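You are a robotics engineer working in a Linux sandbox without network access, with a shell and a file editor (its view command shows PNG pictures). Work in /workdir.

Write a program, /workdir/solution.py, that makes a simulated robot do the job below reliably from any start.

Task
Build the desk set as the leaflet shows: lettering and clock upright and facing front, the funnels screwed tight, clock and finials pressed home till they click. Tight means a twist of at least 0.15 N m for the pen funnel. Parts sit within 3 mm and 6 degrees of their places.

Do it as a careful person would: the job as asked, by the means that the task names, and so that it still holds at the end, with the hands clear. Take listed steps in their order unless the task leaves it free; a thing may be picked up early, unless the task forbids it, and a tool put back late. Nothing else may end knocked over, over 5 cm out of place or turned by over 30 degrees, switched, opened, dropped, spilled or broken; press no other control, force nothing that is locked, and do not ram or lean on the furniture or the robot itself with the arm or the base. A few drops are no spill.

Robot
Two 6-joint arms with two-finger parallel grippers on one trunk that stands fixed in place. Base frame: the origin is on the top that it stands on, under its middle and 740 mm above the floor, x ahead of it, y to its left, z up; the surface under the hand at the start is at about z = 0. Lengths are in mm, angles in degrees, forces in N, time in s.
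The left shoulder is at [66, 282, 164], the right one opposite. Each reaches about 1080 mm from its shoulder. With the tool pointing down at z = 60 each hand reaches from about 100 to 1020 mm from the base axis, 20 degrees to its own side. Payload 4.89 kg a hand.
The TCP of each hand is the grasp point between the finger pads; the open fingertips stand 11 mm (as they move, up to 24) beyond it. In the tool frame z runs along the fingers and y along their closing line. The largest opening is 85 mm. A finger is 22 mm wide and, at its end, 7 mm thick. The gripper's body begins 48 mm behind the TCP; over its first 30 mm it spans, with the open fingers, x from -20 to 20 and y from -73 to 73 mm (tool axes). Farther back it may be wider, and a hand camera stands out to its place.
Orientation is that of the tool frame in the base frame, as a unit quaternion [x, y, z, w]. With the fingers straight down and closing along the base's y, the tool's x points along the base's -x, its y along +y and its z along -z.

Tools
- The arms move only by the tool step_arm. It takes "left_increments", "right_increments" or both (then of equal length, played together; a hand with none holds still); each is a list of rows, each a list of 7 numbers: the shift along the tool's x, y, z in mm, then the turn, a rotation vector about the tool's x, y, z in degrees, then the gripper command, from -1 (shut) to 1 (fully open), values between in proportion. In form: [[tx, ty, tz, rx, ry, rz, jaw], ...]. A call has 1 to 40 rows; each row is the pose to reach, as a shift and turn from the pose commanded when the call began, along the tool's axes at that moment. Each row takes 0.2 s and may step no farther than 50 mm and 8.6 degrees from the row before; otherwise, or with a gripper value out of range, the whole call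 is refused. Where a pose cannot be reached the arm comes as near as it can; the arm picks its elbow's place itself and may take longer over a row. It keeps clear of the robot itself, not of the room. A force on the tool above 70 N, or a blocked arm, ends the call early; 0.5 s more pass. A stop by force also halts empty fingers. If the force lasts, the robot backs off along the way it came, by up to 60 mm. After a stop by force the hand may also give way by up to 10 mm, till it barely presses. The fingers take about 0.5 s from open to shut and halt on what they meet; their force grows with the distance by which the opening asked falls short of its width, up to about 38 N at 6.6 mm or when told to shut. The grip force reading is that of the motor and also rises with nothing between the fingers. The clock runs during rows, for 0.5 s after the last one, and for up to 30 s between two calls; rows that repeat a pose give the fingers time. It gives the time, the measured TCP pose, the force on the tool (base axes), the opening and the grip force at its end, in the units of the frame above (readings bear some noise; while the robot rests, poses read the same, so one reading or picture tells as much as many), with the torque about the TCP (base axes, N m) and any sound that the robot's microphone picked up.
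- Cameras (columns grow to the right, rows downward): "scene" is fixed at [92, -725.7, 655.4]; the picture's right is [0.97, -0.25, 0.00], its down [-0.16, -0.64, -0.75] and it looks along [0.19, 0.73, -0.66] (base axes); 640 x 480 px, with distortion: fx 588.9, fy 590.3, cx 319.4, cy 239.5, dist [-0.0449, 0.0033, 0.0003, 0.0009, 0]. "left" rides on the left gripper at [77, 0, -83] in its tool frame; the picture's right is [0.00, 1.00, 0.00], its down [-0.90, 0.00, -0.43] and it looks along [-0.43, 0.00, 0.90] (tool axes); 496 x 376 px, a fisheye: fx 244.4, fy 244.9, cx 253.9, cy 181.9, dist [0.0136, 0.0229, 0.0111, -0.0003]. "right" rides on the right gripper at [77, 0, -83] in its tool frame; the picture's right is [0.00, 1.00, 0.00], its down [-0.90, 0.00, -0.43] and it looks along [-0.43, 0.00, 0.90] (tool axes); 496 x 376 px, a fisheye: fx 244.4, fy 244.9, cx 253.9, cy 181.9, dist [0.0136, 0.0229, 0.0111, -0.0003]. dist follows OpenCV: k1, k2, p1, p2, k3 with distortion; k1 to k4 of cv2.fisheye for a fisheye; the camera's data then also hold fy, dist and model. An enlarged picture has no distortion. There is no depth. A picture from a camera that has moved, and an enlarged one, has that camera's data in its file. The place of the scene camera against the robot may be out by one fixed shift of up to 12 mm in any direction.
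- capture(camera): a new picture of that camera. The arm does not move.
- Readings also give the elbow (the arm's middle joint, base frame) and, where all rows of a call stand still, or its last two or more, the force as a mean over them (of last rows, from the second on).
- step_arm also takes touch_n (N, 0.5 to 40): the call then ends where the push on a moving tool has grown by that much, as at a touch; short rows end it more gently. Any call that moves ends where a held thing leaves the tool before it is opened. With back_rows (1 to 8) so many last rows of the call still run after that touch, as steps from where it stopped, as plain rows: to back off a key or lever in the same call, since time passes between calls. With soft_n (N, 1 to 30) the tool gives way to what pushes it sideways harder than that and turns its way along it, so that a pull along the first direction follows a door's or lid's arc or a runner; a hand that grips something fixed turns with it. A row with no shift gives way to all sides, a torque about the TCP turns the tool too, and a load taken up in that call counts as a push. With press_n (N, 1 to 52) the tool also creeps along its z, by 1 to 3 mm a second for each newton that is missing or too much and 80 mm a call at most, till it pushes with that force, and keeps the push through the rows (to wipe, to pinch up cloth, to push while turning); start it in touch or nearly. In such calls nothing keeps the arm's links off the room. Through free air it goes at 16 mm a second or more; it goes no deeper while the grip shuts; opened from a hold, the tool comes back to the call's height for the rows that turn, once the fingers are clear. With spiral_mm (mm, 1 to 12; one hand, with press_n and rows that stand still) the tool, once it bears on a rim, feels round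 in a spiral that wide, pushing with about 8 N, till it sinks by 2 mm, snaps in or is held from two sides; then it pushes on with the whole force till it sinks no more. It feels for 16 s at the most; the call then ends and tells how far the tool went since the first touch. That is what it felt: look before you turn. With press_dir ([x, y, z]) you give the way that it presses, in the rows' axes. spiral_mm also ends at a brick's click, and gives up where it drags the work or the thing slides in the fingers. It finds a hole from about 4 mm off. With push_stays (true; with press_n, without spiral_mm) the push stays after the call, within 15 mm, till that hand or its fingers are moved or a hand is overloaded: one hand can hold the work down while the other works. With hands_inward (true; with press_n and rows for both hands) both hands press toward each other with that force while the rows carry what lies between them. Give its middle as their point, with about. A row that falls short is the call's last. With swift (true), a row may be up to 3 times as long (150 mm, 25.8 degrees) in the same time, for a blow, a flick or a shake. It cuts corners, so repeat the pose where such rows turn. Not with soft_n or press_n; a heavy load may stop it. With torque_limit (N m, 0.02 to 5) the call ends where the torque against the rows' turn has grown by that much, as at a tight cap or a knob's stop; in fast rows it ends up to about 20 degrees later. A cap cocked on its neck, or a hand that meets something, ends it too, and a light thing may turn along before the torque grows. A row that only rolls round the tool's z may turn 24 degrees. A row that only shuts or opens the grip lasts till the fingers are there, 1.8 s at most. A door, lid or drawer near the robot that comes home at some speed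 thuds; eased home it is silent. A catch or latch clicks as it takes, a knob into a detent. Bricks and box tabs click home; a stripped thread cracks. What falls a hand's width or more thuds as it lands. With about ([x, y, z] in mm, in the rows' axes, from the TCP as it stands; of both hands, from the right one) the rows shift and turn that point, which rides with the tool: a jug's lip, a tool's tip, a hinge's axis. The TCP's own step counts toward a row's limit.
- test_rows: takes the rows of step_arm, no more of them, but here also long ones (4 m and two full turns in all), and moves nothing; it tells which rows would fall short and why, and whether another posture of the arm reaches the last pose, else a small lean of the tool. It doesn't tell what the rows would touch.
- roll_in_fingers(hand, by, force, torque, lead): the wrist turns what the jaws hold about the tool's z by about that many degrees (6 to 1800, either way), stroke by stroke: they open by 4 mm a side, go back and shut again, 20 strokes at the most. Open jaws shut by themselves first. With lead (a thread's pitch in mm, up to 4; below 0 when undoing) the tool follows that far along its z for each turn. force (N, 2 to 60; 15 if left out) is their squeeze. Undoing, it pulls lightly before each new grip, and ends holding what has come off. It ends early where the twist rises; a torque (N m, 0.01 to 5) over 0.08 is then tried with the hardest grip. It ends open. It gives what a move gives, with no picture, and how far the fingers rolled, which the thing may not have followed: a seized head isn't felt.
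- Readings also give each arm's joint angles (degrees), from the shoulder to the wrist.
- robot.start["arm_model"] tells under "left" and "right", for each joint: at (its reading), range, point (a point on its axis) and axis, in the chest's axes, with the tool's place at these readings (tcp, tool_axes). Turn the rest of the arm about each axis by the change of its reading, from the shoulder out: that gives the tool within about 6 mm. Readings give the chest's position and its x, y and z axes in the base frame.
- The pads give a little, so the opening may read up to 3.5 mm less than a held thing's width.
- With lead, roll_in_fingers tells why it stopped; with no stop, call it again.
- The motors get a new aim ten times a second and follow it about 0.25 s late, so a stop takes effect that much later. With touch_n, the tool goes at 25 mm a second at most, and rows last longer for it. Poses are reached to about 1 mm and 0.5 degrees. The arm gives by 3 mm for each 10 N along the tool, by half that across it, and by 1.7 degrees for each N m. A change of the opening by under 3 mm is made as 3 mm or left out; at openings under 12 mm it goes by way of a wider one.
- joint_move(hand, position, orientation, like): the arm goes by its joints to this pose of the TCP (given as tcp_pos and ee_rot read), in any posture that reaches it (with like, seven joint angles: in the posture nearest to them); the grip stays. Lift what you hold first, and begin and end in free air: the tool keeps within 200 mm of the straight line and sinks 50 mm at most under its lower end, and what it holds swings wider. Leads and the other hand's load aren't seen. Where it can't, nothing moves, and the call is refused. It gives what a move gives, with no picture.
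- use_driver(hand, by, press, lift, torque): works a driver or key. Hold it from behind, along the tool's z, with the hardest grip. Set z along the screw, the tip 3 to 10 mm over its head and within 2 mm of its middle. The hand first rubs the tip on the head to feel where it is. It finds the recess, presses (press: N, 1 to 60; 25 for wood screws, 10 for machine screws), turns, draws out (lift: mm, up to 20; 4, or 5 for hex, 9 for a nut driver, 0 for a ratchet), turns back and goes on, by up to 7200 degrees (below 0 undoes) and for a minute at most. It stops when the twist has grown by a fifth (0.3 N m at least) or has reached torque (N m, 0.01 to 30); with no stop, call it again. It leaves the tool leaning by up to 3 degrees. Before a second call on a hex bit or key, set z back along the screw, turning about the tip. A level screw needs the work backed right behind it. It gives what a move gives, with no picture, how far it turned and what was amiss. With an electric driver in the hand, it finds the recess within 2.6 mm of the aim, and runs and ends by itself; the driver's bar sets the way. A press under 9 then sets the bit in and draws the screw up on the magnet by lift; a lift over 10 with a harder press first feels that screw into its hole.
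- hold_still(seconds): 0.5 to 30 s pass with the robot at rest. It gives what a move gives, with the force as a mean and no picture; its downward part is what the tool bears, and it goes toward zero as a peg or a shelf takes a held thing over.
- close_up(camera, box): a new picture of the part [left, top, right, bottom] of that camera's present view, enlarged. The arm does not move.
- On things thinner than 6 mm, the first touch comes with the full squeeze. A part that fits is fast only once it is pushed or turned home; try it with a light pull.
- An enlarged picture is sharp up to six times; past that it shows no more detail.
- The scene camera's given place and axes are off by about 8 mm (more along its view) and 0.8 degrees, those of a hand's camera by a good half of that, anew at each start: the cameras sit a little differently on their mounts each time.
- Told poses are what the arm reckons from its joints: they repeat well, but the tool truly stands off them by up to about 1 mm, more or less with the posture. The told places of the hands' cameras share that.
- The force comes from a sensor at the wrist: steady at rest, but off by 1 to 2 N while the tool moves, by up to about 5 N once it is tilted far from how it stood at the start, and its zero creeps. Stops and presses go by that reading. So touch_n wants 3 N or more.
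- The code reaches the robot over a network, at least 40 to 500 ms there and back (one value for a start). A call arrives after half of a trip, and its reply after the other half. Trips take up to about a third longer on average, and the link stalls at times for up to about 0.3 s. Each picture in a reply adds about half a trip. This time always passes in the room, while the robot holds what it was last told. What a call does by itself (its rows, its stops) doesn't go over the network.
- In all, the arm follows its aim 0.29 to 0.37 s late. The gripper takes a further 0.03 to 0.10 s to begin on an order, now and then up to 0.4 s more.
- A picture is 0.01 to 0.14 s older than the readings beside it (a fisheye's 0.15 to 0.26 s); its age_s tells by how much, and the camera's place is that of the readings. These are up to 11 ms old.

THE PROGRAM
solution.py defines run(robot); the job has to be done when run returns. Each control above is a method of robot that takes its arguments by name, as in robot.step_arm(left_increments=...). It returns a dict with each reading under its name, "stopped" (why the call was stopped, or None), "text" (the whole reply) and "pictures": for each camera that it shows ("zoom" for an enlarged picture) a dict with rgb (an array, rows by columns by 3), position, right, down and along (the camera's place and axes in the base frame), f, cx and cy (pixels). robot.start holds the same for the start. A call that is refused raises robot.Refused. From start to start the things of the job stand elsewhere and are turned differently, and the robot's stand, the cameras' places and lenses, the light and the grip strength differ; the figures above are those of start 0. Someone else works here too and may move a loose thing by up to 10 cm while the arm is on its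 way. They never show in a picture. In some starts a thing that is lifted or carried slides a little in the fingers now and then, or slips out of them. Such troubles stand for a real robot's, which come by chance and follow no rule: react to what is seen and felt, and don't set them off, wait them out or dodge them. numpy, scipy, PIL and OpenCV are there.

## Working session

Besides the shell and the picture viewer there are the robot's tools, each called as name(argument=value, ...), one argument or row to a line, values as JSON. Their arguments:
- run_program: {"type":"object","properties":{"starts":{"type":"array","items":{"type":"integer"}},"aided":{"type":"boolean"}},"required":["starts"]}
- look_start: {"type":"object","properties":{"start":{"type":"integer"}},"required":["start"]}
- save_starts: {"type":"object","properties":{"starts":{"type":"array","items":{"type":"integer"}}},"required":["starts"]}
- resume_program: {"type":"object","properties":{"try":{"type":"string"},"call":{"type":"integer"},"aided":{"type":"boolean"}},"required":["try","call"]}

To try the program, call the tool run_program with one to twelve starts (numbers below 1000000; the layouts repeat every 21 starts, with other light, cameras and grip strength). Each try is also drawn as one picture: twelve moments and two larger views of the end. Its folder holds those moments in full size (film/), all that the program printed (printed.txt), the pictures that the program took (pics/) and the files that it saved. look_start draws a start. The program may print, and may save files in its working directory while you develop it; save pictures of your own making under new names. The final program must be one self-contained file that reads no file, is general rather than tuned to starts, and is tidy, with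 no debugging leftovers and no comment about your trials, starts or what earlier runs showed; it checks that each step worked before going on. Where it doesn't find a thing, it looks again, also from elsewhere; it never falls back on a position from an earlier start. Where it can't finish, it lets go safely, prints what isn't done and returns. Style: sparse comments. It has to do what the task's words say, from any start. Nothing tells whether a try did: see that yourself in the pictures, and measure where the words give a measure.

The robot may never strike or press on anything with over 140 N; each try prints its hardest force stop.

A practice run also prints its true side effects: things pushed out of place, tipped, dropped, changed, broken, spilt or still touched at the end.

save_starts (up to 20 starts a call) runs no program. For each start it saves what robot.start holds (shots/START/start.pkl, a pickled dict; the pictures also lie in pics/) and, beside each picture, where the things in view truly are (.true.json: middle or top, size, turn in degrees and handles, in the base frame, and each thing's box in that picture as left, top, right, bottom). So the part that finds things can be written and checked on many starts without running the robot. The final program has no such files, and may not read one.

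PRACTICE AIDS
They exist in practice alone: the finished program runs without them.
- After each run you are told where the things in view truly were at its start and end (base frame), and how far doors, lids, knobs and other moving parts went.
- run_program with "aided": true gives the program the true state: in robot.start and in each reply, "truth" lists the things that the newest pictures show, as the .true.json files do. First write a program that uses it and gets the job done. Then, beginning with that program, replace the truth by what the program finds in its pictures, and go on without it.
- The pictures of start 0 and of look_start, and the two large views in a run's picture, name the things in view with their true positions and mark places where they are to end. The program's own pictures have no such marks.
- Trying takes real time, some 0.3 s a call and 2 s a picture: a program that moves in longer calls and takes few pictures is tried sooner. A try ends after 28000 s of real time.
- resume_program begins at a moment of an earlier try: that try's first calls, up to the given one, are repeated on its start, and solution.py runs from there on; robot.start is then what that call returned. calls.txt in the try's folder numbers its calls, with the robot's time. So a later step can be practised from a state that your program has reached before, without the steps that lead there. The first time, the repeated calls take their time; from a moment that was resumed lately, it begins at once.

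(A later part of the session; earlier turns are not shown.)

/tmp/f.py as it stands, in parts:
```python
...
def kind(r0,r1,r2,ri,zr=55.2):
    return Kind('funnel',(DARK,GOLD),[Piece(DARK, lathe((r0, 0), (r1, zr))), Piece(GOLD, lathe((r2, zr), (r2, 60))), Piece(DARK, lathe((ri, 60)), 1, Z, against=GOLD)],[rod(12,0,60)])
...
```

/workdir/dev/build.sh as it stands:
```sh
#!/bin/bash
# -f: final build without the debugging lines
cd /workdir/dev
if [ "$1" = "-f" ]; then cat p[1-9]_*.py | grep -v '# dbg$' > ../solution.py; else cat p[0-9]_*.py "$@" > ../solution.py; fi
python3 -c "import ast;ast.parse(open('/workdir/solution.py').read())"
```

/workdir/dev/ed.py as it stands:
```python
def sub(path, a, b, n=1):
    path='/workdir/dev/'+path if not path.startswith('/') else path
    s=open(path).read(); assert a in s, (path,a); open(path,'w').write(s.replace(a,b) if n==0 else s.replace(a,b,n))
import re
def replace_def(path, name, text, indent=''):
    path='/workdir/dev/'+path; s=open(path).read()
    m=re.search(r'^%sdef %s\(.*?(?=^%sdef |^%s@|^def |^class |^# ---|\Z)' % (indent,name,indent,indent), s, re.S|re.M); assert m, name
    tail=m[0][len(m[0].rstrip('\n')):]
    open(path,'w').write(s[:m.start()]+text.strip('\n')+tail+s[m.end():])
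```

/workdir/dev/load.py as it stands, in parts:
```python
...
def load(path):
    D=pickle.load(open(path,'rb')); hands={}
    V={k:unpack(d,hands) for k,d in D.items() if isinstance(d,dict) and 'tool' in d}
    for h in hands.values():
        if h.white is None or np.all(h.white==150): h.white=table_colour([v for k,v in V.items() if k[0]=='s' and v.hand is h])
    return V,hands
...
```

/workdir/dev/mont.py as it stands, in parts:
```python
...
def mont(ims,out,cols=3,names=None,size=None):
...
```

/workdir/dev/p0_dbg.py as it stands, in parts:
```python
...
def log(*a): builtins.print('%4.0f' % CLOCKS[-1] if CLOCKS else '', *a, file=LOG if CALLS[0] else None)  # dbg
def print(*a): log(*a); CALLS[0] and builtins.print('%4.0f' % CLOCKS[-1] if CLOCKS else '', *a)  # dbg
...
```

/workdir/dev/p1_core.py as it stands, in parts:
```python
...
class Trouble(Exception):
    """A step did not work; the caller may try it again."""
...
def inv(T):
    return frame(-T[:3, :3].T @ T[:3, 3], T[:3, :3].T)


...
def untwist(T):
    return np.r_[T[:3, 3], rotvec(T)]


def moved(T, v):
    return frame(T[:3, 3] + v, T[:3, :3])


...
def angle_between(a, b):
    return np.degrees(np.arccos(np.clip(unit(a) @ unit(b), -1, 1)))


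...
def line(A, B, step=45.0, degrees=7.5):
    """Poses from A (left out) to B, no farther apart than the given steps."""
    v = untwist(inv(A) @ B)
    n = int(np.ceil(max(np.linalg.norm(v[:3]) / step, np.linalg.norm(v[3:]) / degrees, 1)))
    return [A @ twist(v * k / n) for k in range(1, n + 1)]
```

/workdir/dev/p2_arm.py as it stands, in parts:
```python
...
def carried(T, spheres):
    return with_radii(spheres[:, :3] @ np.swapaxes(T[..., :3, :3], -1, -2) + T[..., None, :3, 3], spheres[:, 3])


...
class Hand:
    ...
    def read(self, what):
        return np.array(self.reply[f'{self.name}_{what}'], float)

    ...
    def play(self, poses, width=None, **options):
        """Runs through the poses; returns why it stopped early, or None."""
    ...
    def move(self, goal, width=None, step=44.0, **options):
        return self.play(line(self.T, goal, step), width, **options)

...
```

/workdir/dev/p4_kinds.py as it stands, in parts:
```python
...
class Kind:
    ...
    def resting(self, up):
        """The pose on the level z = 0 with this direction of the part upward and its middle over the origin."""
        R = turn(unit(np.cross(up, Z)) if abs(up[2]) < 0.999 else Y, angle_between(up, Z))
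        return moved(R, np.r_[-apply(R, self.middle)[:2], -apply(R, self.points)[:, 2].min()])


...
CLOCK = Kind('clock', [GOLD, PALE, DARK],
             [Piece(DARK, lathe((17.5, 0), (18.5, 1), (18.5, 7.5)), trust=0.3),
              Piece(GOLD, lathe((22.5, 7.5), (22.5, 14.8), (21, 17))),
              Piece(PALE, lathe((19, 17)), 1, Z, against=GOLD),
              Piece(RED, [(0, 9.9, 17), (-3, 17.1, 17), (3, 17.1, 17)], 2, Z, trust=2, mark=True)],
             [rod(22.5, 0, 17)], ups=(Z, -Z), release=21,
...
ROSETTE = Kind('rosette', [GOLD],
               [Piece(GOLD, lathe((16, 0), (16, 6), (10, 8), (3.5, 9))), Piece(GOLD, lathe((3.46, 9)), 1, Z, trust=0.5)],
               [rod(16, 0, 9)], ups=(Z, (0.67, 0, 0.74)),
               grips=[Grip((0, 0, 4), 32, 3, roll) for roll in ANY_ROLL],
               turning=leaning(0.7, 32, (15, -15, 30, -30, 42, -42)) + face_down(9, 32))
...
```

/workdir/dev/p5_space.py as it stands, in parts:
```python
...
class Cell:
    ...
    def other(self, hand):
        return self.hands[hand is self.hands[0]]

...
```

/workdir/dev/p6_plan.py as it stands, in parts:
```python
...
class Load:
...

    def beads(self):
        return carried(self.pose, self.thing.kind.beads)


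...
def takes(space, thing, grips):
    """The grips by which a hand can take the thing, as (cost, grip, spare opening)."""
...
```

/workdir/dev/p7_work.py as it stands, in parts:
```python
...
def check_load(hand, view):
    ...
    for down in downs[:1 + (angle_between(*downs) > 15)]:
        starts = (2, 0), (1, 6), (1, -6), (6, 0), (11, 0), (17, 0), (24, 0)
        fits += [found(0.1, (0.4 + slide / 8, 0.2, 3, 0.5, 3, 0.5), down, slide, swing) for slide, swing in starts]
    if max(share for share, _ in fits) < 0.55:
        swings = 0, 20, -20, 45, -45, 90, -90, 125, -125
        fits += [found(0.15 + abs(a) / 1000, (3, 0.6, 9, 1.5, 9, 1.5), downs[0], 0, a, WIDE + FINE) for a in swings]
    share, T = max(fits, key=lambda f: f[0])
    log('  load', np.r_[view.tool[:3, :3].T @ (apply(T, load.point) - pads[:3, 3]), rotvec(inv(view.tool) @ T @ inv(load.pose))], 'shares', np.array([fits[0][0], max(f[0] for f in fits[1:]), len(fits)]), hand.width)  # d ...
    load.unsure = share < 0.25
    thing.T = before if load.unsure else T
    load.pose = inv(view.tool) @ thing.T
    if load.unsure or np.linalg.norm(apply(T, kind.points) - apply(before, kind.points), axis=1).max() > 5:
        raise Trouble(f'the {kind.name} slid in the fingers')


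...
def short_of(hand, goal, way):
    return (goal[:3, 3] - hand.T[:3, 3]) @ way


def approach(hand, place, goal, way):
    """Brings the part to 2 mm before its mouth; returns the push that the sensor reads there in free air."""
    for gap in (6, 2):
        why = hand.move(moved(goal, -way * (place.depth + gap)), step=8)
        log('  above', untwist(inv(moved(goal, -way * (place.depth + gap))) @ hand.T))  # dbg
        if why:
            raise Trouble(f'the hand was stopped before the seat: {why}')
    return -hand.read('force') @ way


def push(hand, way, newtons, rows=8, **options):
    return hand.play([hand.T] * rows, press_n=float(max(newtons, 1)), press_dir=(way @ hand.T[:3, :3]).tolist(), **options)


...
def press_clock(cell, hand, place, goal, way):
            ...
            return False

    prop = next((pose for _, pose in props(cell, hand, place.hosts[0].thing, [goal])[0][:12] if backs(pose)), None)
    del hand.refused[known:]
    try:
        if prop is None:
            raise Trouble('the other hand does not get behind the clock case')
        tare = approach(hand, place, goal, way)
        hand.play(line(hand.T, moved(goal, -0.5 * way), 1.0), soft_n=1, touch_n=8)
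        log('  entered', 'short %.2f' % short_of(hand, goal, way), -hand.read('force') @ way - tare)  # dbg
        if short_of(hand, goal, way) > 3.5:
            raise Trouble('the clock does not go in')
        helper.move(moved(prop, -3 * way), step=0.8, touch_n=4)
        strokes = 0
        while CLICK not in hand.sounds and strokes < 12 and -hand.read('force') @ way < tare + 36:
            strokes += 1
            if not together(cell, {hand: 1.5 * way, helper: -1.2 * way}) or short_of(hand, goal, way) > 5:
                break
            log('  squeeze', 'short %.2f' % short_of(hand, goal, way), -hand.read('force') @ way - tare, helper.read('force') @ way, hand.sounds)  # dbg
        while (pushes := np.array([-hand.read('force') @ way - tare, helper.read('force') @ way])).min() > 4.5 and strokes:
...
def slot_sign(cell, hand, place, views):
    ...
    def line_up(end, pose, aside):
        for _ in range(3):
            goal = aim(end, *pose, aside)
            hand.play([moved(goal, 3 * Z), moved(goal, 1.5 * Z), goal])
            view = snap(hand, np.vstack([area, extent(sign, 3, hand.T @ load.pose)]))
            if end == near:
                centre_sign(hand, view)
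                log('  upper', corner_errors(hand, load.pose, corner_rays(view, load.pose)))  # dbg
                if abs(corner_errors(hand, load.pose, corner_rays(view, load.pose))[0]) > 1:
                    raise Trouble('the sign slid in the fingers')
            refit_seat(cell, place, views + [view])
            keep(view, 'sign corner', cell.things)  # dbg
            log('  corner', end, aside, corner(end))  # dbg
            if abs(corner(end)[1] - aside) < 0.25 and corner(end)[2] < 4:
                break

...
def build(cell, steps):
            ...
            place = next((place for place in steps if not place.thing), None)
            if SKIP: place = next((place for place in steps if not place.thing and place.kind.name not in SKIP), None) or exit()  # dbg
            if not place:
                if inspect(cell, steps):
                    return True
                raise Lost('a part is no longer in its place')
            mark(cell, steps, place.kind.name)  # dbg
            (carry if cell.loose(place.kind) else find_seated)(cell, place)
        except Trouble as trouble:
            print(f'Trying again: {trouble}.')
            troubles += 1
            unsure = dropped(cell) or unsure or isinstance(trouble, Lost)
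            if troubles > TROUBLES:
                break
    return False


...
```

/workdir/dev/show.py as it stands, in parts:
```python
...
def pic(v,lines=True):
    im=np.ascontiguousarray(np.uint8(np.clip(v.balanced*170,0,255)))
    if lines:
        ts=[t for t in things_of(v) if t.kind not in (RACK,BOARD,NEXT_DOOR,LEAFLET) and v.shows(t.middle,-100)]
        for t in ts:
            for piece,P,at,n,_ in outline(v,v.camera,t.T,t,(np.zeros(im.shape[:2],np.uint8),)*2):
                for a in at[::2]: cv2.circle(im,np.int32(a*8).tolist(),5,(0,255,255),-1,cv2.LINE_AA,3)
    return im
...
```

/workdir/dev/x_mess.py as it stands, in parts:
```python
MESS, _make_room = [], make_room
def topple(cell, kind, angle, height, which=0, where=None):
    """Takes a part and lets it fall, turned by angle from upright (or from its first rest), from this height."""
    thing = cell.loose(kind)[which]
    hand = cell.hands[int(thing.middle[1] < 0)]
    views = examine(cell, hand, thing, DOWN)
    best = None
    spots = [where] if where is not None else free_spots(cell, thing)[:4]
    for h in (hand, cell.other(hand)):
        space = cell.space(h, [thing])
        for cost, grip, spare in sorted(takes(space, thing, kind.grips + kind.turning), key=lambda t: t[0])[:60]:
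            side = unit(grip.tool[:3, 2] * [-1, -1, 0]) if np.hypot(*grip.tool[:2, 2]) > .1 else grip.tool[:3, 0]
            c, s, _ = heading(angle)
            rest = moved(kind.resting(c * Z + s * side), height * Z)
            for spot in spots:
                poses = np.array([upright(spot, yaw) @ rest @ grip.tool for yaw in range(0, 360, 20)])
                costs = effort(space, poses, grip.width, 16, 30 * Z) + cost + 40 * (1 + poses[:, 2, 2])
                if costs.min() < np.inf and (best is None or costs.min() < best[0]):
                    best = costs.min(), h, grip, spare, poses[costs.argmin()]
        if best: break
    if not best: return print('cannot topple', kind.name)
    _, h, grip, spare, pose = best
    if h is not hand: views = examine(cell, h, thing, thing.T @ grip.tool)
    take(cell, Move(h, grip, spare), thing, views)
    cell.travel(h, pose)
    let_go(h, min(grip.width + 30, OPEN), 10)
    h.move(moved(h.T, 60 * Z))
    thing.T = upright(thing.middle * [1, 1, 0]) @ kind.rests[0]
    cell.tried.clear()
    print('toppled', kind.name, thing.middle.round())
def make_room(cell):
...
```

View /tmp/o.png

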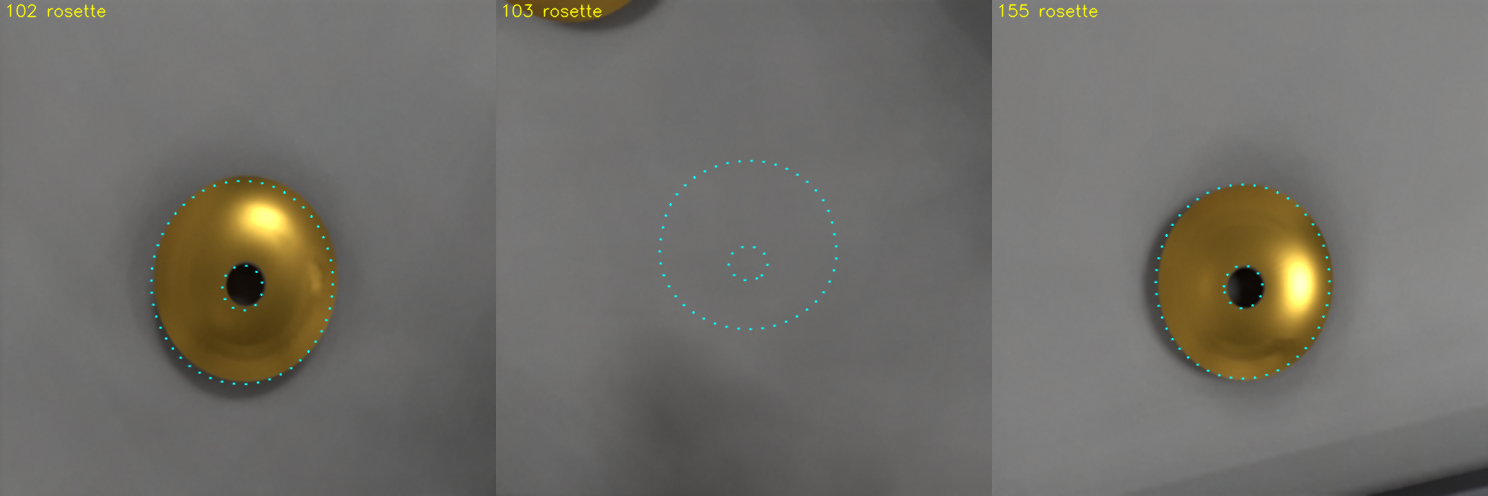

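```bash
cd /workdir && cat > /tmp/e.py <<'EOF'
from ed import *
replace_def('p7_work.py','approach','''
def approach(hand, place, goal, way):
    """Brings the part to 2 mm before its mouth; returns the push that the sensor reads there in free air."""
    free = -hand.read('force') @ way
    for gap, options in (6, {'touch_n': 6}), (2, {}):
        why = hand.move(moved(goal, -way * (place.depth + gap)), step=8, **options)
        tare = -hand.read('force') @ way
        log('  above', untwist(inv(moved(goal, -way * (place.depth + gap))) @ hand.T), 'push %.1f' % (tare - free))  # dbg
        hand.held.unsure = tare > free + 5
        if why or hand.held.unsure:
            raise Trouble(f'the {place.kind.name} was stopped before its seat')
    return tare
''')
sub('p7_work.py','press_n=float(max(newtons, 1))','press_n=float(np.clip(newtons, 1, 50))')
sub('p7_work.py','''    load.unsure = share < 0.25
''','''    load.unsure = share < 0.25 or hand.width < load.width - 4.5
''')
sub('p6_plan.py','''    def beads(self):
        return carried(self.pose, self.thing.kind.beads)''','''    def beads(self):
        beads = carried(self.pose, self.thing.kind.beads)
        return np.vstack([beads, beads + (0, 0, 25, 0)]) if self.unsure else beads''')
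sub('p7_work.py','''        hand.play(line(hand.T, moved(goal, -0.5 * way), 1.0), soft_n=1, touch_n=8)
        log('  entered', 'short %.2f' % short_of(hand, goal, way), -hand.read('force') @ way - tare)  # dbg
        if short_of(hand, goal, way) > 3.5:
''','''        for _ in range(3):
            why = hand.play(line(hand.T, moved(goal, -0.5 * way), 1.0), soft_n=1, touch_n=8)
            log('  entered', 'short %.2f' % short_of(hand, goal, way), -hand.read('force') @ way - tare, why, (hand.T - goal)[:3, 3], hand.read('force'), way, helper.read('force'))  # dbg
            if short_of(hand, goal, way) < 2.5 or -hand.read('force') @ way > tare + 4:
                break
        if short_of(hand, goal, way) > 3.5:
''')
sub('p7_work.py','''        except Trouble as trouble:
            print(f'Trying again: {trouble}.')''','''        except (Trouble, cell.robot.Refused) as trouble:
            print(f'Trying again: {trouble}.')''')
EOF
./py /tmp/e.py; cat dev/resume.sh; echo 'def experiment(cell, steps, more):
    global STOP
    STOP = "pillar"
    build(cell, steps)' > dev/x_go.py; dev/resume.sh 046_start31 "136 held" 
```

```text
#!/bin/bash
# resume.sh RUN CALL [experiment file]: builds solution.py with that checkpoint's state
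cd /workdir; dev/build.sh $3 $4
python3 - "$1" "$2" <<'PY'
import sys,pickle,glob,base64,zlib
D=pickle.load(open(glob.glob(f'/workdir/runs/{sys.argv[1]}*')[0]+'/x.pkl','rb'))
k=[k for k in D if k.startswith(f'ckpt {sys.argv[2]} ')][-1]
open('/workdir/solution.py','a').write(f"\nimport zlib  # dbg\nRESUME = pickle.loads(zlib.decompress(base64.b64decode({base64.b64encode(zlib.compress(pickle.dumps(D[k])))!r})))  # dbg\n")
print(k)
PY
ckpt 136 held clock
```

```bash
cd /workdir && echo 'STOP = "pillar"  # dbg' >> solution.py
```

```text
(no output)
```

resume_program(
  try="046_start31",
  call=136,
  aided=true,
)

```text
start 31: the program ran to its end; ended at 409 s after 44 calls; force stops 0; side effects: desk pillar is still touched; picture: runs/047_start31/film.png
truly, at the start (base frame, mm): marble base middle [217.0, -58.0, 20.0], turned -98.0 degrees; brass rosette middle [328.0, -125.0, 5.0], turned -180.0 degrees; desk pen middle [403.0, 231.0, 81.0], turned -74.0 degrees; slotted pillar middle [258.0, 193.0, 51.0], turned -74.0 degrees; brass rosette middle [478.0, -356.0, 5.0], turned 166.0 degrees; desk pen middle [419.0, 180.0, 81.0], turned -74.0 degrees; slotted pillar middle [273.0, 139.0, 51.0], turned -164.0 degrees; engraved sign middle [338.0, 186.0, 41.0], turned -74.0 degrees; clock case middle [411.0, -191.0, 11.0], turned 80.0 degrees; pen funnel middle [362.0, -288.0, 42.0], turned -77.0 degrees; pen funnel middle [375.0, -342.0, 42.0], turned -77.0 degrees; ball finial middle [239.0, -375.0, 25.0], turned -77.0 degrees; clock insert middle [370.0, 16.0, 9.0], turned 96.0 degrees; desk set leaflet middle [616.0, -30.0, 133.0], turned -87.0 degrees; pen refill middle [400.0, -572.0, 55.0], turned -90.0 degrees; pen barrel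 middle [399.0, -519.0, 49.0], turned -90.0 degrees
truly, at the end (base frame, mm): marble base middle [217.0, -58.0, 20.0], turned -98.0 degrees; brass rosette middle [328.0, -125.0, 5.0], turned -180.0 degrees; desk pen middle [403.0, 231.0, 81.0], turned -74.0 degrees; slotted pillar middle [258.0, 193.0, 51.0], turned -74.0 degrees; brass rosette middle [478.0, -356.0, 5.0], turned 166.0 degrees; desk pen middle [419.0, 180.0, 81.0], turned -74.0 degrees; slotted pillar middle [273.0, 139.0, 95.0], turned -164.0 degrees; engraved sign middle [338.0, 186.0, 41.0], turned -74.0 degrees; clock case middle [242.0, -62.0, 56.0], turned -98.0 degrees; pen funnel middle [362.0, -288.0, 42.0], turned -77.0 degrees; ball finial middle [206.0, -312.0, 20.0], turned 145.0 degrees; pen funnel middle [375.0, -342.0, 42.0], turned -77.0 degrees; ball finial middle [239.0, -375.0, 25.0], turned -77.0 degrees; clock insert middle [231.0, -60.0, 72.0], turned -98.0 degrees; desk set rack middle [338.0, 186.0, 18.0], turned -74.0 degrees; desk set leaflet middle [616.0, -30.0, 133.0], turned -87.0 degrees
```

```bash
cd /workdir && cut -c1-300 runs/047_start31/log.txt | head -30
```

```text
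 ckpt 136 clock
 ckpt 136 held clock
 320   load [-0.35  0.54  0.66 -0.17 -0.09  0.08] shares [ 0.95  0.87 15.  ] 44.5
 320   base [-0.    0.07  0.12 -0.01  0.01  0.05] share 0.71
 320   host [-0.14 -0.04 -0.19  0.17 -0.01 -0.63] share 0.81
 325   load [-0.1  -0.01  0.17  0.05  0.02 -0.02] shares [ 0.85  0.75 15.  ] 44.5
 325   base [-0.2   1.12 -0.95 -0.03 -0.01  0.08] share 0.81
 325   host [ 0.16  0.1   0.29  0.27 -0.03 -0.55] share 0.78
 338   above [-0.1   0.01 -0.3   0.02 -0.16  0.06] push -0.1
 339   above [-0.    0.15 -0.28  0.02 -0.16  0.06] push -0.1
 342   entered short 3.32 7.126758638629307 None [-3.33  0.18  2.89] [-7.9  1.2  6.4] [ 0.99 -0.14  0.  ] [-1.7  1.4  0.1]
 346   squeeze short 1.34 0.43941976704532915 -1.1573772198034293 
 347   squeeze short 1.28 2.7881770585758927 1.0768904557658119 
 349   squeeze short 0.25 6.591387952422615 6.071481421339668 
 351   squeeze short -0.12 9.419808393017318 8.686386785135472 
 353   squeeze short -0.06 12.17705714134572 10.991826152971012 
 354   squeeze short -1.12 17.648236714307497 15.092113429330464 
 356     reply heard snap
 356     reply heard snap
 356   squeeze short -1.39 18.486832866379345 17.79672918219253 snap
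 359   eased short -0.54 3.8913840120748753 2.0980733743890694
 364   verify clock [ 0.02  0.54  0.71 -0.59 -0.02  0.07] share 0.84 cover 0.63
 372   base [ 0.21 -0.79  0.1  -0.    0.   -0.08] share 0.86
 372   verify cased clock [-0.15 -0.14 -0.47 -0.48 -0.03 -0.72] share 0.86 cover 0.74
 372 ckpt 166 pillar
 383   examined pillar left [np.float64(0.85)] [ 0.43 -0.95 -0.23]
 383   marks [0.9  0.2  0.65 4.38]
 383   at [273.93 138.82  50.72] axis [-0.01  0.04  1.  ] yaw -164.3 share 0.89 False
 383 pillar left cost 5 tilt 0 to place
 400   pre-grasp [ 0.15 -1.62  0.36 -2.14  0.23 -0.36] share 0.83
```

```bash
cd /workdir && cat > /tmp/e.py <<'EOF'
from ed import *
sub('p7_work.py','''            why = hand.play(line(hand.T, moved(goal, -0.5 * way), 1.0), soft_n=1, touch_n=8)
''','''            hand.play(line(hand.T, moved(hand.T, (short_of(hand, goal, way) - 0.5) * way), 1.0), soft_n=1, touch_n=8)
''')
sub('p7_work.py','''- tare, why, (hand.T - goal)''','''- tare, (hand.T - goal)''')
sub('p7_work.py','''            if short_of(hand, goal, way) < 2.5 or -hand.read('force') @ way > tare + 4:
                break
        if short_of(hand, goal, way) > 3.5:
''','''            if short_of(hand, goal, way) < 3 or -hand.read('force') @ way > tare + 6:
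                break
        if short_of(hand, goal, way) > 4:
''')
EOF
./py /tmp/e.py; grep -n "def press_clock" -A42 dev/p7_work.py | grep -v dbg | sed -n 14,32p; cat dev/fake.py | head -50; cat dev/why.py | head -40
```

```text
470-    try:
471-        if prop is None:
472-            raise Trouble('the other hand does not get behind the clock case')
473-        tare = approach(hand, place, goal, way)
474-        for _ in range(3):
475-            hand.play(line(hand.T, moved(hand.T, (short_of(hand, goal, way) - 0.5) * way), 1.0), soft_n=1, touch_n=8)
477-            if short_of(hand, goal, way) < 3 or -hand.read('force') @ way > tare + 6:
478-                break
479-        if short_of(hand, goal, way) > 4:
480-            raise Trouble('the clock does not go in')
481-        helper.move(moved(prop, -3 * way), step=0.8, touch_n=4)
482-        strokes = 0
483-        while CLICK not in hand.sounds and strokes < 12 and -hand.read('force') @ way < tare + 36:
484-            strokes += 1
485-            if not together(cell, {hand: 1.5 * way, helper: -1.2 * way}) or short_of(hand, goal, way) > 5:
486-                break
488-        while (pushes := np.array([-hand.read('force') @ way - tare, helper.read('force') @ way])).min() > 4.5 and strokes:
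489-            strokes -= 1
490-            together(cell, {hand: -0.3 * pushes.min() * way, helper: 0.3 * pushes.min() * way})
import pickle,numpy as np
from scipy.spatial.transform import Rotation
class Fake:
    """kinematic stand-in for offline planning tests"""
    class Refused(Exception): pass
    def __init__(s,n,S):
        s.start=pickle.load(open(f'/workdir/shots/{n}/start.pkl','rb')); s.S=S; s.r=dict(s.start); s.calls=0; s.rows=0
        s.arms={k:S.Arm(s.start['arm_model'][k]['point'][0]) for k in('left','right')}
    def step_arm(s,**kw):
        S=s.S; r=dict(s.r); s.calls+=1
        for k in('left','right'):
            rows=kw.get(k+'_increments')
            if not rows: continue
            assert len(rows)<=40; s.rows+=len(rows)
            T=S.frame(r[k+'_tcp_pos'],Rotation.from_quat(r[k+'_ee_rot']).as_matrix()); A=T
            for row in rows:
                B=T@S.twist(np.array(row[:6])); v=S.untwist(S.inv(A)@B)
                assert np.linalg.norm(v[:3])<=50 and np.linalg.norm(v[3:])<=8.6,v
                A=B; q=s.arms[k].joints(B); assert q is not None
            r[k+'_tcp_pos']=list(B[:3,3]); r[k+'_ee_rot']=list(Rotation.from_matrix(B[:3,:3]).as_quat())
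            r[k+'_joint angles']=list(np.insert(q,2,0)); r[k+'_gripper_width']=42.5*(row[6]+1)
        s.r=r; return r
from tplan2 import *
def why(c,h,T,w,skip):
    q=h.arm.joints(T)
    if np.isnan(q[0]):
        keep=S.JOINT_RANGE.copy(); S.JOINT_RANGE[:]=[[-999,999]]*6; q=h.arm.joints(T); S.JOINT_RANGE[:]=keep
        return 'range '+' '.join(f'q{i+1}={q[i]:.0f}' for i in range(6) if not keep[i,0]<=q[i]<=keep[i,1])
    L=h.arm.links(q); G={'fing':(carried(T,finger_beads(w)),.4),'palm':(carried(T,PALM),6),'link':(L[15:],6)}
    o=[(block_gap(b,s)-m,g+'/'+n) for n,b in [('table',[TABLE])]+[(t.kind.name[:6],t.blocks()) for t in c.things if t not in skip] for g,(s,m) in G.items()]
    grip=np.vstack([G['palm'][0],G['fing'][0][G['fing'][0][:,3]>5]])
    o+=[(block_gap(TRUNK,grip)-TRUNK_GAP,'grip/trunk'),(block_gap(TRUNK,L[6:])-TRUNK_GAP,'link/trunk'),(gap_between(np.vstack([grip,L[WRIST]]),L[UPPER])-BODY_GAP,'/upper'),(gap_between(grip,L[FORE])-BODY_GAP,'/fore')]
    o+=[(max(gap_between(np.vstack([grip,L[6:]]),x) for x in c.space(h).others)-ARM_GAP,'/otherarm')]
    return ' '.join(f'{n}{g:.1f}' for g,n in sorted(o)[:2] if g<0) or 'ok'
def whytake(c,t,grips,spare=9):
    print('==',t.kind.name,t.middle.round(1),'axis',t.T[:3,2].round(2))
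    for g in grips:
        T=t.T@g.tool
        if T[2,2]<-.3: print('  tilt %.0f cam%s'%(angle_between(-T[:3,2],Z),'up' if T[2,0]>0 else 'dn'),*['| '+why(c,h,T,g.width+spare,[t]) for h in c.hands])
```

```bash
cd /workdir && cat > /tmp/e.py <<'EOF'
from ed import *
sub('x_mess.py','''    for h in (hand, cell.other(hand)):
        space = cell.space(h, [thing])
        for cost, grip, spare in sorted(takes(space, thing, kind.grips + kind.turning), key=lambda t: t[0])[:60]:
''','''    for height, h in itertools.product((height, height + 15, height + 35, height + 60), (hand, cell.other(hand))):
        space = cell.space(h, [thing])
        options = takes(space, thing, kind.grips + kind.turning)
        for cost, grip, spare in sorted(options, key=lambda t: t[0] + (angle > 80) * -3 * angle_between(-t[1].tool[:3, 2], Z))[:40]:
''')
sub('x_mess.py','''            rest = moved(kind.resting(c * Z + s * side), height * Z)
''','''            rest = max((moved(kind.resting(c * Z + k * s * side), height * Z) for k in (1, -1)), key=lambda R: -(R @ grip.tool)[2, 2])
''')
sub('x_mess.py',"print('toppled', kind.name,","print('toppled', kind.name, height,")
EOF
./py /tmp/e.py; cat > dev/x_m1.py <<'EOF'
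MESS += [(CLOCK, 125, 8), (ROSETTE, 118, 10), (ROSETTE, 125, 10, 1)]
TROUBLES = 5
SKIP = ('pillar', 'sign', 'finial', 'funnel', 'pen')
EOF
dev/build.sh x_mess.py x_m1.py
```

```text
(no output)
```

run_program(
  starts=[15,45],
  aided=true,
)

```text
start 15: the program ran to its end; ended at 669 s after 285 calls; force stops 0; side effects: none; picture: runs/048_start15/film.png
truly, at the start (base frame, mm): marble base middle [160.0, 33.0, 20.0], turned 112.0 degrees; brass rosette middle [356.0, -277.0, 5.0], turned 33.0 degrees; desk pen middle [344.0, 262.0, 81.0], turned -97.0 degrees; slotted pillar middle [188.0, 266.0, 51.0], turned -90.0 degrees; brass rosette middle [51.0, -158.0, 5.0], turned 80.0 degrees; desk pen middle [340.0, 209.0, 81.0], turned -90.0 degrees; slotted pillar middle [188.0, 210.0, 51.0], turned 180.0 degrees; engraved sign middle [263.0, 237.0, 41.0], turned -90.0 degrees; clock case middle [348.0, 9.0, 11.0], turned -91.0 degrees; pen funnel middle [340.0, -152.0, 42.0], turned -90.0 degrees; ball finial middle [200.0, -151.0, 25.0], turned -90.0 degrees; pen funnel middle [359.0, -191.0, 23.0], turned 148.0 degrees; ball finial middle [200.0, -207.0, 25.0], turned -90.0 degrees; clock insert middle [256.0, 357.0, 9.0], turned 22.0 degrees; pen barrel middle [349.0, -419.0, 49.0], turned -90.0 degrees; pen refill middle [349.0, -472.0, 55.0], turned -90.0 degrees
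truly, at the end (base frame, mm): marble base middle [160.0, 33.0, 20.0], turned 112.0 degrees; brass rosette middle [177.0, -55.0, 27.0], turned 35.0 degrees; desk pen middle [344.0, 262.0, 81.0], turned -97.0 degrees; slotted pillar middle [188.0, 266.0, 51.0], turned -90.0 degrees; brass rosette middle [110.0, 108.0, 27.0], turned -110.0 degrees; desk pen middle [340.0, 209.0, 81.0], turned -90.0 degrees; slotted pillar middle [188.0, 210.0, 51.0], turned 180.0 degrees; engraved sign middle [263.0, 237.0, 41.0], turned -90.0 degrees; clock case middle [136.0, 23.0, 56.0], turned 112.0 degrees; pen funnel middle [340.0, -152.0, 42.0], turned -90.0 degrees; ball finial middle [200.0, -151.0, 25.0], turned -90.0 degrees; pen funnel middle [359.0, -191.0, 23.0], turned 148.0 degrees; ball finial middle [200.0, -207.0, 25.0], turned -90.0 degrees; clock insert middle [147.0, 28.0, 72.0], turned 112.0 degrees; desk set rack middle [263.0, 237.0, 18.0], turned -90.0 degrees; trim board middle [270.0, -180.0, 11.0], turned -90.0 degrees
 172 toppled clock 43 [416. 412.   9.]
 226 toppled rosette 45 [ 131. -264.    5.]
 233 cannot topple rosette

start 45: the program ran to its end; ended at 790 s after 284 calls; force stops 0; side effects: none; picture: runs/048_start45/film.png
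truly, at the start (base frame, mm): marble base middle [135.0, -31.0, 20.0], turned 86.0 degrees; brass rosette middle [448.0, -120.0, 5.0], turned 38.0 degrees; desk pen middle [350.0, 237.0, 81.0], turned -98.0 degrees; slotted pillar middle [202.0, 260.0, 51.0], turned -98.0 degrees; brass rosette middle [265.0, -367.0, 5.0], turned 14.0 degrees; desk pen middle [344.0, 183.0, 81.0], turned -98.0 degrees; slotted pillar middle [194.0, 204.0, 51.0], turned 172.0 degrees; engraved sign middle [272.0, 222.0, 41.0], turned -98.0 degrees; clock case middle [271.0, 68.0, 11.0], turned 5.0 degrees; pen funnel middle [384.0, -207.0, 42.0], turned -90.0 degrees; ball finial middle [259.0, -210.0, 19.0], turned 22.0 degrees; pen funnel middle [384.0, -263.0, 42.0], turned -90.0 degrees; ball finial middle [244.0, -263.0, 25.0], turned -90.0 degrees; clock insert middle [386.0, 68.0, 9.0], turned 61.0 degrees; desk set leaflet middle [614.0, 36.0, 133.0], turned -93.0 degrees; pen barrel middle [399.0, -469.0, 49.0], turned -90.0 degrees
truly, at the end (base frame, mm): marble base middle [135.0, -31.0, 20.0], turned 86.0 degrees; brass rosette middle [112.0, -118.0, 27.0], turned 20.0 degrees; desk pen middle [350.0, 237.0, 81.0], turned -98.0 degrees; slotted pillar middle [202.0, 260.0, 51.0], turned -98.0 degrees; brass rosette middle [123.0, 57.0, 27.0], turned 20.0 degrees; desk pen middle [344.0, 183.0, 81.0], turned -98.0 degrees; slotted pillar middle [194.0, 204.0, 51.0], turned 172.0 degrees; engraved sign middle [272.0, 222.0, 41.0], turned -98.0 degrees; clock case middle [109.0, -29.0, 56.0], turned 87.0 degrees; pen funnel middle [384.0, -207.0, 42.0], turned -90.0 degrees; ball finial middle [259.0, -210.0, 19.0], turned 22.0 degrees; pen funnel middle [384.0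, -263.0, 42.0], turned -90.0 degrees; ball finial middle [244.0, -263.0, 25.0], turned -90.0 degrees; clock insert middle [120.0, -30.0, 72.0], turned 87.0 degrees; desk set rack middle [272.0, 222.0, 18.0], turned -98.0 degrees; trim board middle [314.0, -235.0, 11.0], turned -90.0 degrees
 216 mess: the clock has moved
 243 mess: the right hand was stopped on its way: right hand out of reach, approached as far as the arm can
 298 toppled rosette 70 [312. -82.   5.]
```

```bash
cd /workdir && for s in 15 45; do echo == $s; grep -E "found|examined|  at |cost|Trying|mess|toppled" runs/048_start$s/log.txt | sed -E "s/\('(base|rack|sign|pillar|pen|board|leaflet|finial|funnel)'[^)]*\),? ?//g; s/\(\"neigh[^)]*\),? ?//g" | cut -c1-170 | grep -v "case"; ./py dev/show.py 048_start$s | tr ',' '\n' | grep -E "rosette|clock'" | tr -d "\n'"; echo; done
```

```text
== 15
 139   examined clock left [1.0] [-0.87  0.32  0.25]
 139   at [254.94 357.24   8.59] axis [ 0. -0.  1.] yaw 21.4 share 1.00 True
 172 toppled clock 43 [416. 412.   9.]
 183   examined rosette right [0.99] [-0.06 -0.93  0.59]
 183   at [  49.32 -158.15    4.72] axis [-0. -0.  1.] yaw -1.1 share 0.99 True
 226 toppled rosette 45 [ 131. -264.    5.]
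 233   examined rosette right [1.0] [-0.25 -0.42  0.44]
 233   at [ 354.79 -277.33    4.6 ] axis [ 0. -0.  1.] yaw -3.2 share 1.00 True
 314   at [347.73   8.94  10.25] axis [ 1.   -0.01  0.  ] yaw -90.7 share 0.96 True
 348   at [337.98  46.61  43.15] axis [-0. -0.  1.] yaw 20.3 share 1.00 True
 411   examined clock left [0.99] [ 0.25  0.61 -0.97]
 411   at [409.01 437.71   8.08] axis [-0. -0. -1.] yaw -174.3 share 0.98 True
 411 clock left cost 75 tilt 120 to [416. 308.   0.]
 482   examined clock left [0.01, 0.99, 0.99] [-9.61 14.39  0.12]
 482   at [406.91 321.7    8.55] axis [0. 0. 1.] yaw 38.3 share 1.00 True
 482 clock left cost 30 tilt 50 to place
 573   examined rosette left [1.0] [ 1.09 -0.18  0.19]
 573   at [ 355.61 -277.32    4.47] axis [-0. -0.  1.] yaw 6.0 share 1.00 True
 573 rosette left cost 7 tilt 0 to place
 636   examined rosette left [1.0] [0.63 0.62 0.91]
 636   at [ 246.92 -258.22    4.58] axis [ 0. -0.  1.] yaw -10.2 share 1.00 True
 636 rosette left cost 12 tilt 0 to place
 018 clock 019 clock 021 rosette 022 rosette 023 rosette pre 024 rosette 025 rosette 054 clock 055 clock 058 clock 059 clock 065 rosette 066 rosette 067 rosette pre 068 rosette seat 069 rosette near 070 rosette done 071 rosette 072 rosette 073 rosette pre 074 rosette seat 075 rosette near 076 rosette done]
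== 45
 191   examined clock left [1.0] [-0.44 -0.3  -0.66]
 191   at [386.87  67.23   9.05] axis [-0. -0.  1.] yaw 60.5 share 0.99 True
 216 mess: the clock has moved
 232   examined rosette right [0.99] [0.34 1.05 0.33]
 232   at [ 264.83 -366.33    4.65] axis [ 0. -0.  1.] yaw -3.5 share 0.99 True
 243 mess: the right hand was stopped on its way: right hand out of reach, approached as far as the arm can
 251   examined rosette right [0.98] [-0.66  0.15  0.12]
 251   at [ 448.15 -120.13    4.61] axis [0. 0. 1.] yaw 1.8 share 0.99 True
 298 toppled rosette 70 [312. -82.   5.]
 379   at [270.87  66.96  10.31] axis [-0.08  1.    0.  ] yaw 4.8 share 0.97 True
 421   at [285.77  74.7   10.49] axis [-0.87  0.5   0.  ] yaw 60.1 share 0.96 True
 473   at [285.73  74.04  43.64] axis [ 0. -0.  1.] yaw 99.7 share 0.99 True
 566   examined clock right [0.99] [-0.4  -0.72  0.35]
 566   at [367.57  49.18   9.34] axis [-0. -0.  1.] yaw 95.5 share 0.99 True
 566 clock right cost 38 tilt 42 to place
 690   examined rosette left [0.98] [-0.11 -0.25 -0.55]
 690   at [351.65 -17.11   4.34] axis [-0. -0.  1.] yaw -4.6 share 0.99 True
 690 rosette left cost 4 tilt 0 to place
 754   examined rosette left [0.99] [ 0.44 -0.7   0.33]
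 754   at [ 265.18 -367.77    4.77] axis [0. 0. 1.] yaw 4.7 share 0.99 True
 754 rosette left cost 9 tilt 0 to place
 018 clock 019 clock 021 rosette 022 rosette 023 rosette 024 rosette 025 rosette pre 058 clock 059 clock 065 rosette 066 rosette 067 rosette pre 068 rosette seat 069 rosette near 070 rosette done 071 rosette 072 rosette 073 rosette pre 074 rosette seat 075 rosette near 076 rosette done]
```

```bash
cd /workdir && cat > /tmp/t2.py <<'EOF'
from show import *
ims=[];ns=[]
for r,ix in (('048_start15',(71,72,76)),('048_start45',(65,66,70))):
    V,H=load(f'/workdir/runs/{r}/x.pkl'); ks=list(V)
    for i in ix: ims.append(pic(V[ks[i]],False)); ns.append(r+ks[i])
mont(ims,'/tmp/o.png',cols=3,names=ns)
EOF
./py /tmp/t2.py
```

```text
(no output)
```

View /tmp/o.png

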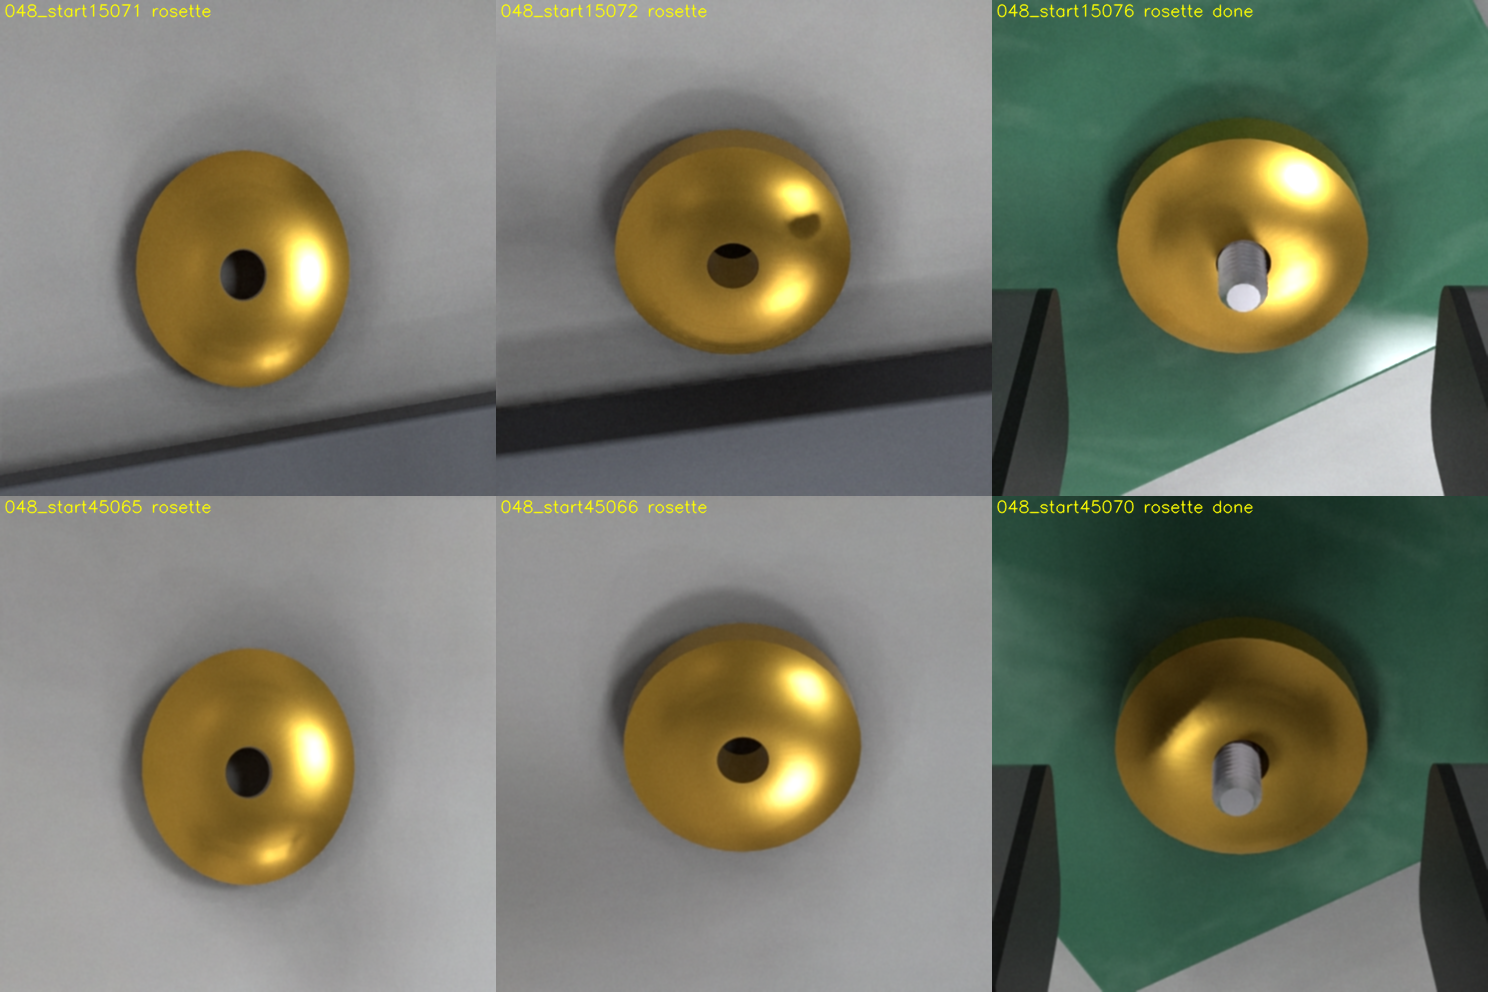

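```bash
cd /workdir && for d in runs/03[3-9]* runs/04[0-6]*; do [ -f $d/log.txt ] && awk -v d=$d '/ckpt .* held/{k=$5" "$6; t=$1} /thud/{print d, $1, "thud", k, $1-t} /not taken/{print d,$1,"not taken"; getline; print "     ",$0} /slipped/{print d,$0}' $d/log.txt; done | cut -c1-120; ls -d runs/03[3-9]* runs/04[0-6]* | wc -l;  cat runs/03[3-9]*/log.txt runs/04[0-6]*/log.txt | grep -c "ckpt .* held";  cat runs/03[3-9]*/log.txt runs/04[0-6]*/log.txt | grep -o "the .* slid in" | sort | uniq -c
```

```text
runs/039_start7 788 not taken
       791 Trying again: the finial did not come with the fingers.
runs/042_start9 519 not taken
       522 Trying again: the finial did not come with the fingers.
runs/043_start30 276 not taken
       280 Trying again: the clock did not come with the fingers.
runs/043_start30 388 not taken
       392 Trying again: the clock did not come with the fingers.
runs/043_start33 450 not taken
       454 Trying again: the pillar did not come with the fingers.
runs/043_start33 616 not taken
       620 Trying again: the pillar did not come with the fingers.
runs/043_start33  851 Trying again: the pillar slipped.
runs/046_start21 651 not taken
       655 Trying again: the rosette did not come with the fingers.
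runs/046_start21 672 thud rosette  2
runs/046_start21 768 thud rosette  98
runs/046_start51 604 not taken
       607 Trying again: the finial did not come with the fingers.
runs/046_start51 719 not taken
       723 Trying again: the rosette did not come with the fingers.
47
730
      9 the clock case slid in
      6 the clock slid in
      6 the finial slid in
      5 the funnel slid in
      3 the pillar slid in
      3 the sign slid in
```

```bash
cd /workdir && for d in runs/03[3-9]* runs/04[0-8]*; do [ -f $d/log.txt ] && awk -v d=${d#runs/} '/ckpt .* held/{k=$5" "$6} /  load \[/{s=$0; gsub(/[\[\]]/," ",s); split(s,a," "); m=sqrt(a[3]^2+a[4]^2+a[5]^2); if (m>3) printf "%s %s %s slide %.1f %.1f %.1f swing %.0f\n", d, $1, k, a[3],a[4],a[5], a[7]} /gauge/{if ($3>1.2||$3<-1.2) print d,$0}' $d/log.txt; done | cut -c1-120; grep -h "gauge" runs/04[2-6]*/log.txt | awk '{printf "%.1f ", $3}'; echo; grep -h "sign load" runs/046*/log.txt | cut -c1-120 | head -8
```

```text
034_start16 138 clock case slide 1.3 -0.2 6.3 swing -1
038_start15  671   gauge -6.357796475349403
038_start15  741   gauge 4.848790674247187
038_start15  779   gauge -5.943192563997176
038_start15 1003   gauge 4.440852765096992
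038_start16 226 clock case slide -6.0 -0.2 1.8 swing 1
039_start12 1129 funnel  slide -5.7 -0.2 -6.6 swing -56
039_start15 530 finial  slide 3.8 0.1 -6.6 swing -13
039_start15 667 finial  slide 3.6 0.2 -6.3 swing -12
039_start15 820 finial  slide 3.5 0.1 -4.4 swing -9
039_start6 285 clock  slide -0.8 -0.9 4.9 swing 2
039_start6 521 pillar  slide -0.9 -0.0 8.3 swing 7
039_start7 235 clock case slide -0.2 0.2 23.4 swing -180
039_start9 394 pillar  slide 0.6 0.2 16.0 swing -1
039_start9 550 finial  slide 3.4 0.4 -5.8 swing -11
039_start9 711 finial  slide 0.4 0.2 -8.3 swing -70
039_start9 899 finial  slide 2.2 -0.0 -4.7 swing -8
040_start7 171 clock case slide 2.9 -0.1 3.1 swing 5
042_start7 425 pillar  slide -0.8 0.2 3.5 swing -0
042_start7 863 funnel  slide 0.1 0.1 12.3 swing 0
042_start9 411 pillar  slide -0.5 0.2 3.4 swing 1
042_start9  457   gauge 3.2067052096652624
043_start27 674 finial  slide -1.9 0.6 3.0 swing 2
043_start33 193 clock case slide -11.1 -0.1 6.9 swing -0
043_start36  521   gauge 2.594073302852987
043_start58 387 clock  slide -0.3 -0.1 5.3 swing -1
046_start21 892 funnel  slide 0.0 0.2 3.5 swing -0
046_start22 220 clock case slide -1.2 0.3 5.9 swing 0
046_start22 1015 funnel  slide -3.0 0.6 1.9 swing 3
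046_start23 206 clock case slide -0.1 0.2 3.4 swing 3
046_start25 463 pillar  slide -1.1 -0.7 3.0 swing -2
-0.5 -0.1 -0.7 3.2 0.1 -0.3 -0.6 -0.2 0.2 -0.9 -0.3 -0.8 -0.6 2.6 -0.5 -0.7 0.3 0.5 0.1 -0.2 0.3 -0.2 -0.6 -0.6 0.4 -0.2 -0.1 0.2 0.5 
 452   sign load [-0.04 -0.01] swing, slide [0.01 0.01] share 1.00
 464   sign load [-0.01  0.03] swing, slide [ 0.01 -0.02] share 1.00
 509   sign load [0.68 0.9 ] swing, slide [0.32 1.  ] share 1.00
 520   sign load [0.13 0.  ] swing, slide [-0.03  0.03] share 1.00
 504   sign load [-0.85 -0.76] swing, slide [0.09 0.7 ] share 0.98
 517   sign load [-0.22 -0.15] swing, slide [0.03 0.15] share 0.98
 509   sign load [-0.85 -0.97] swing, slide [-0.15 -1.03] share 0.89
 522   sign load [0.07 0.05] swing, slide [-0.01  0.05] share 0.91
```

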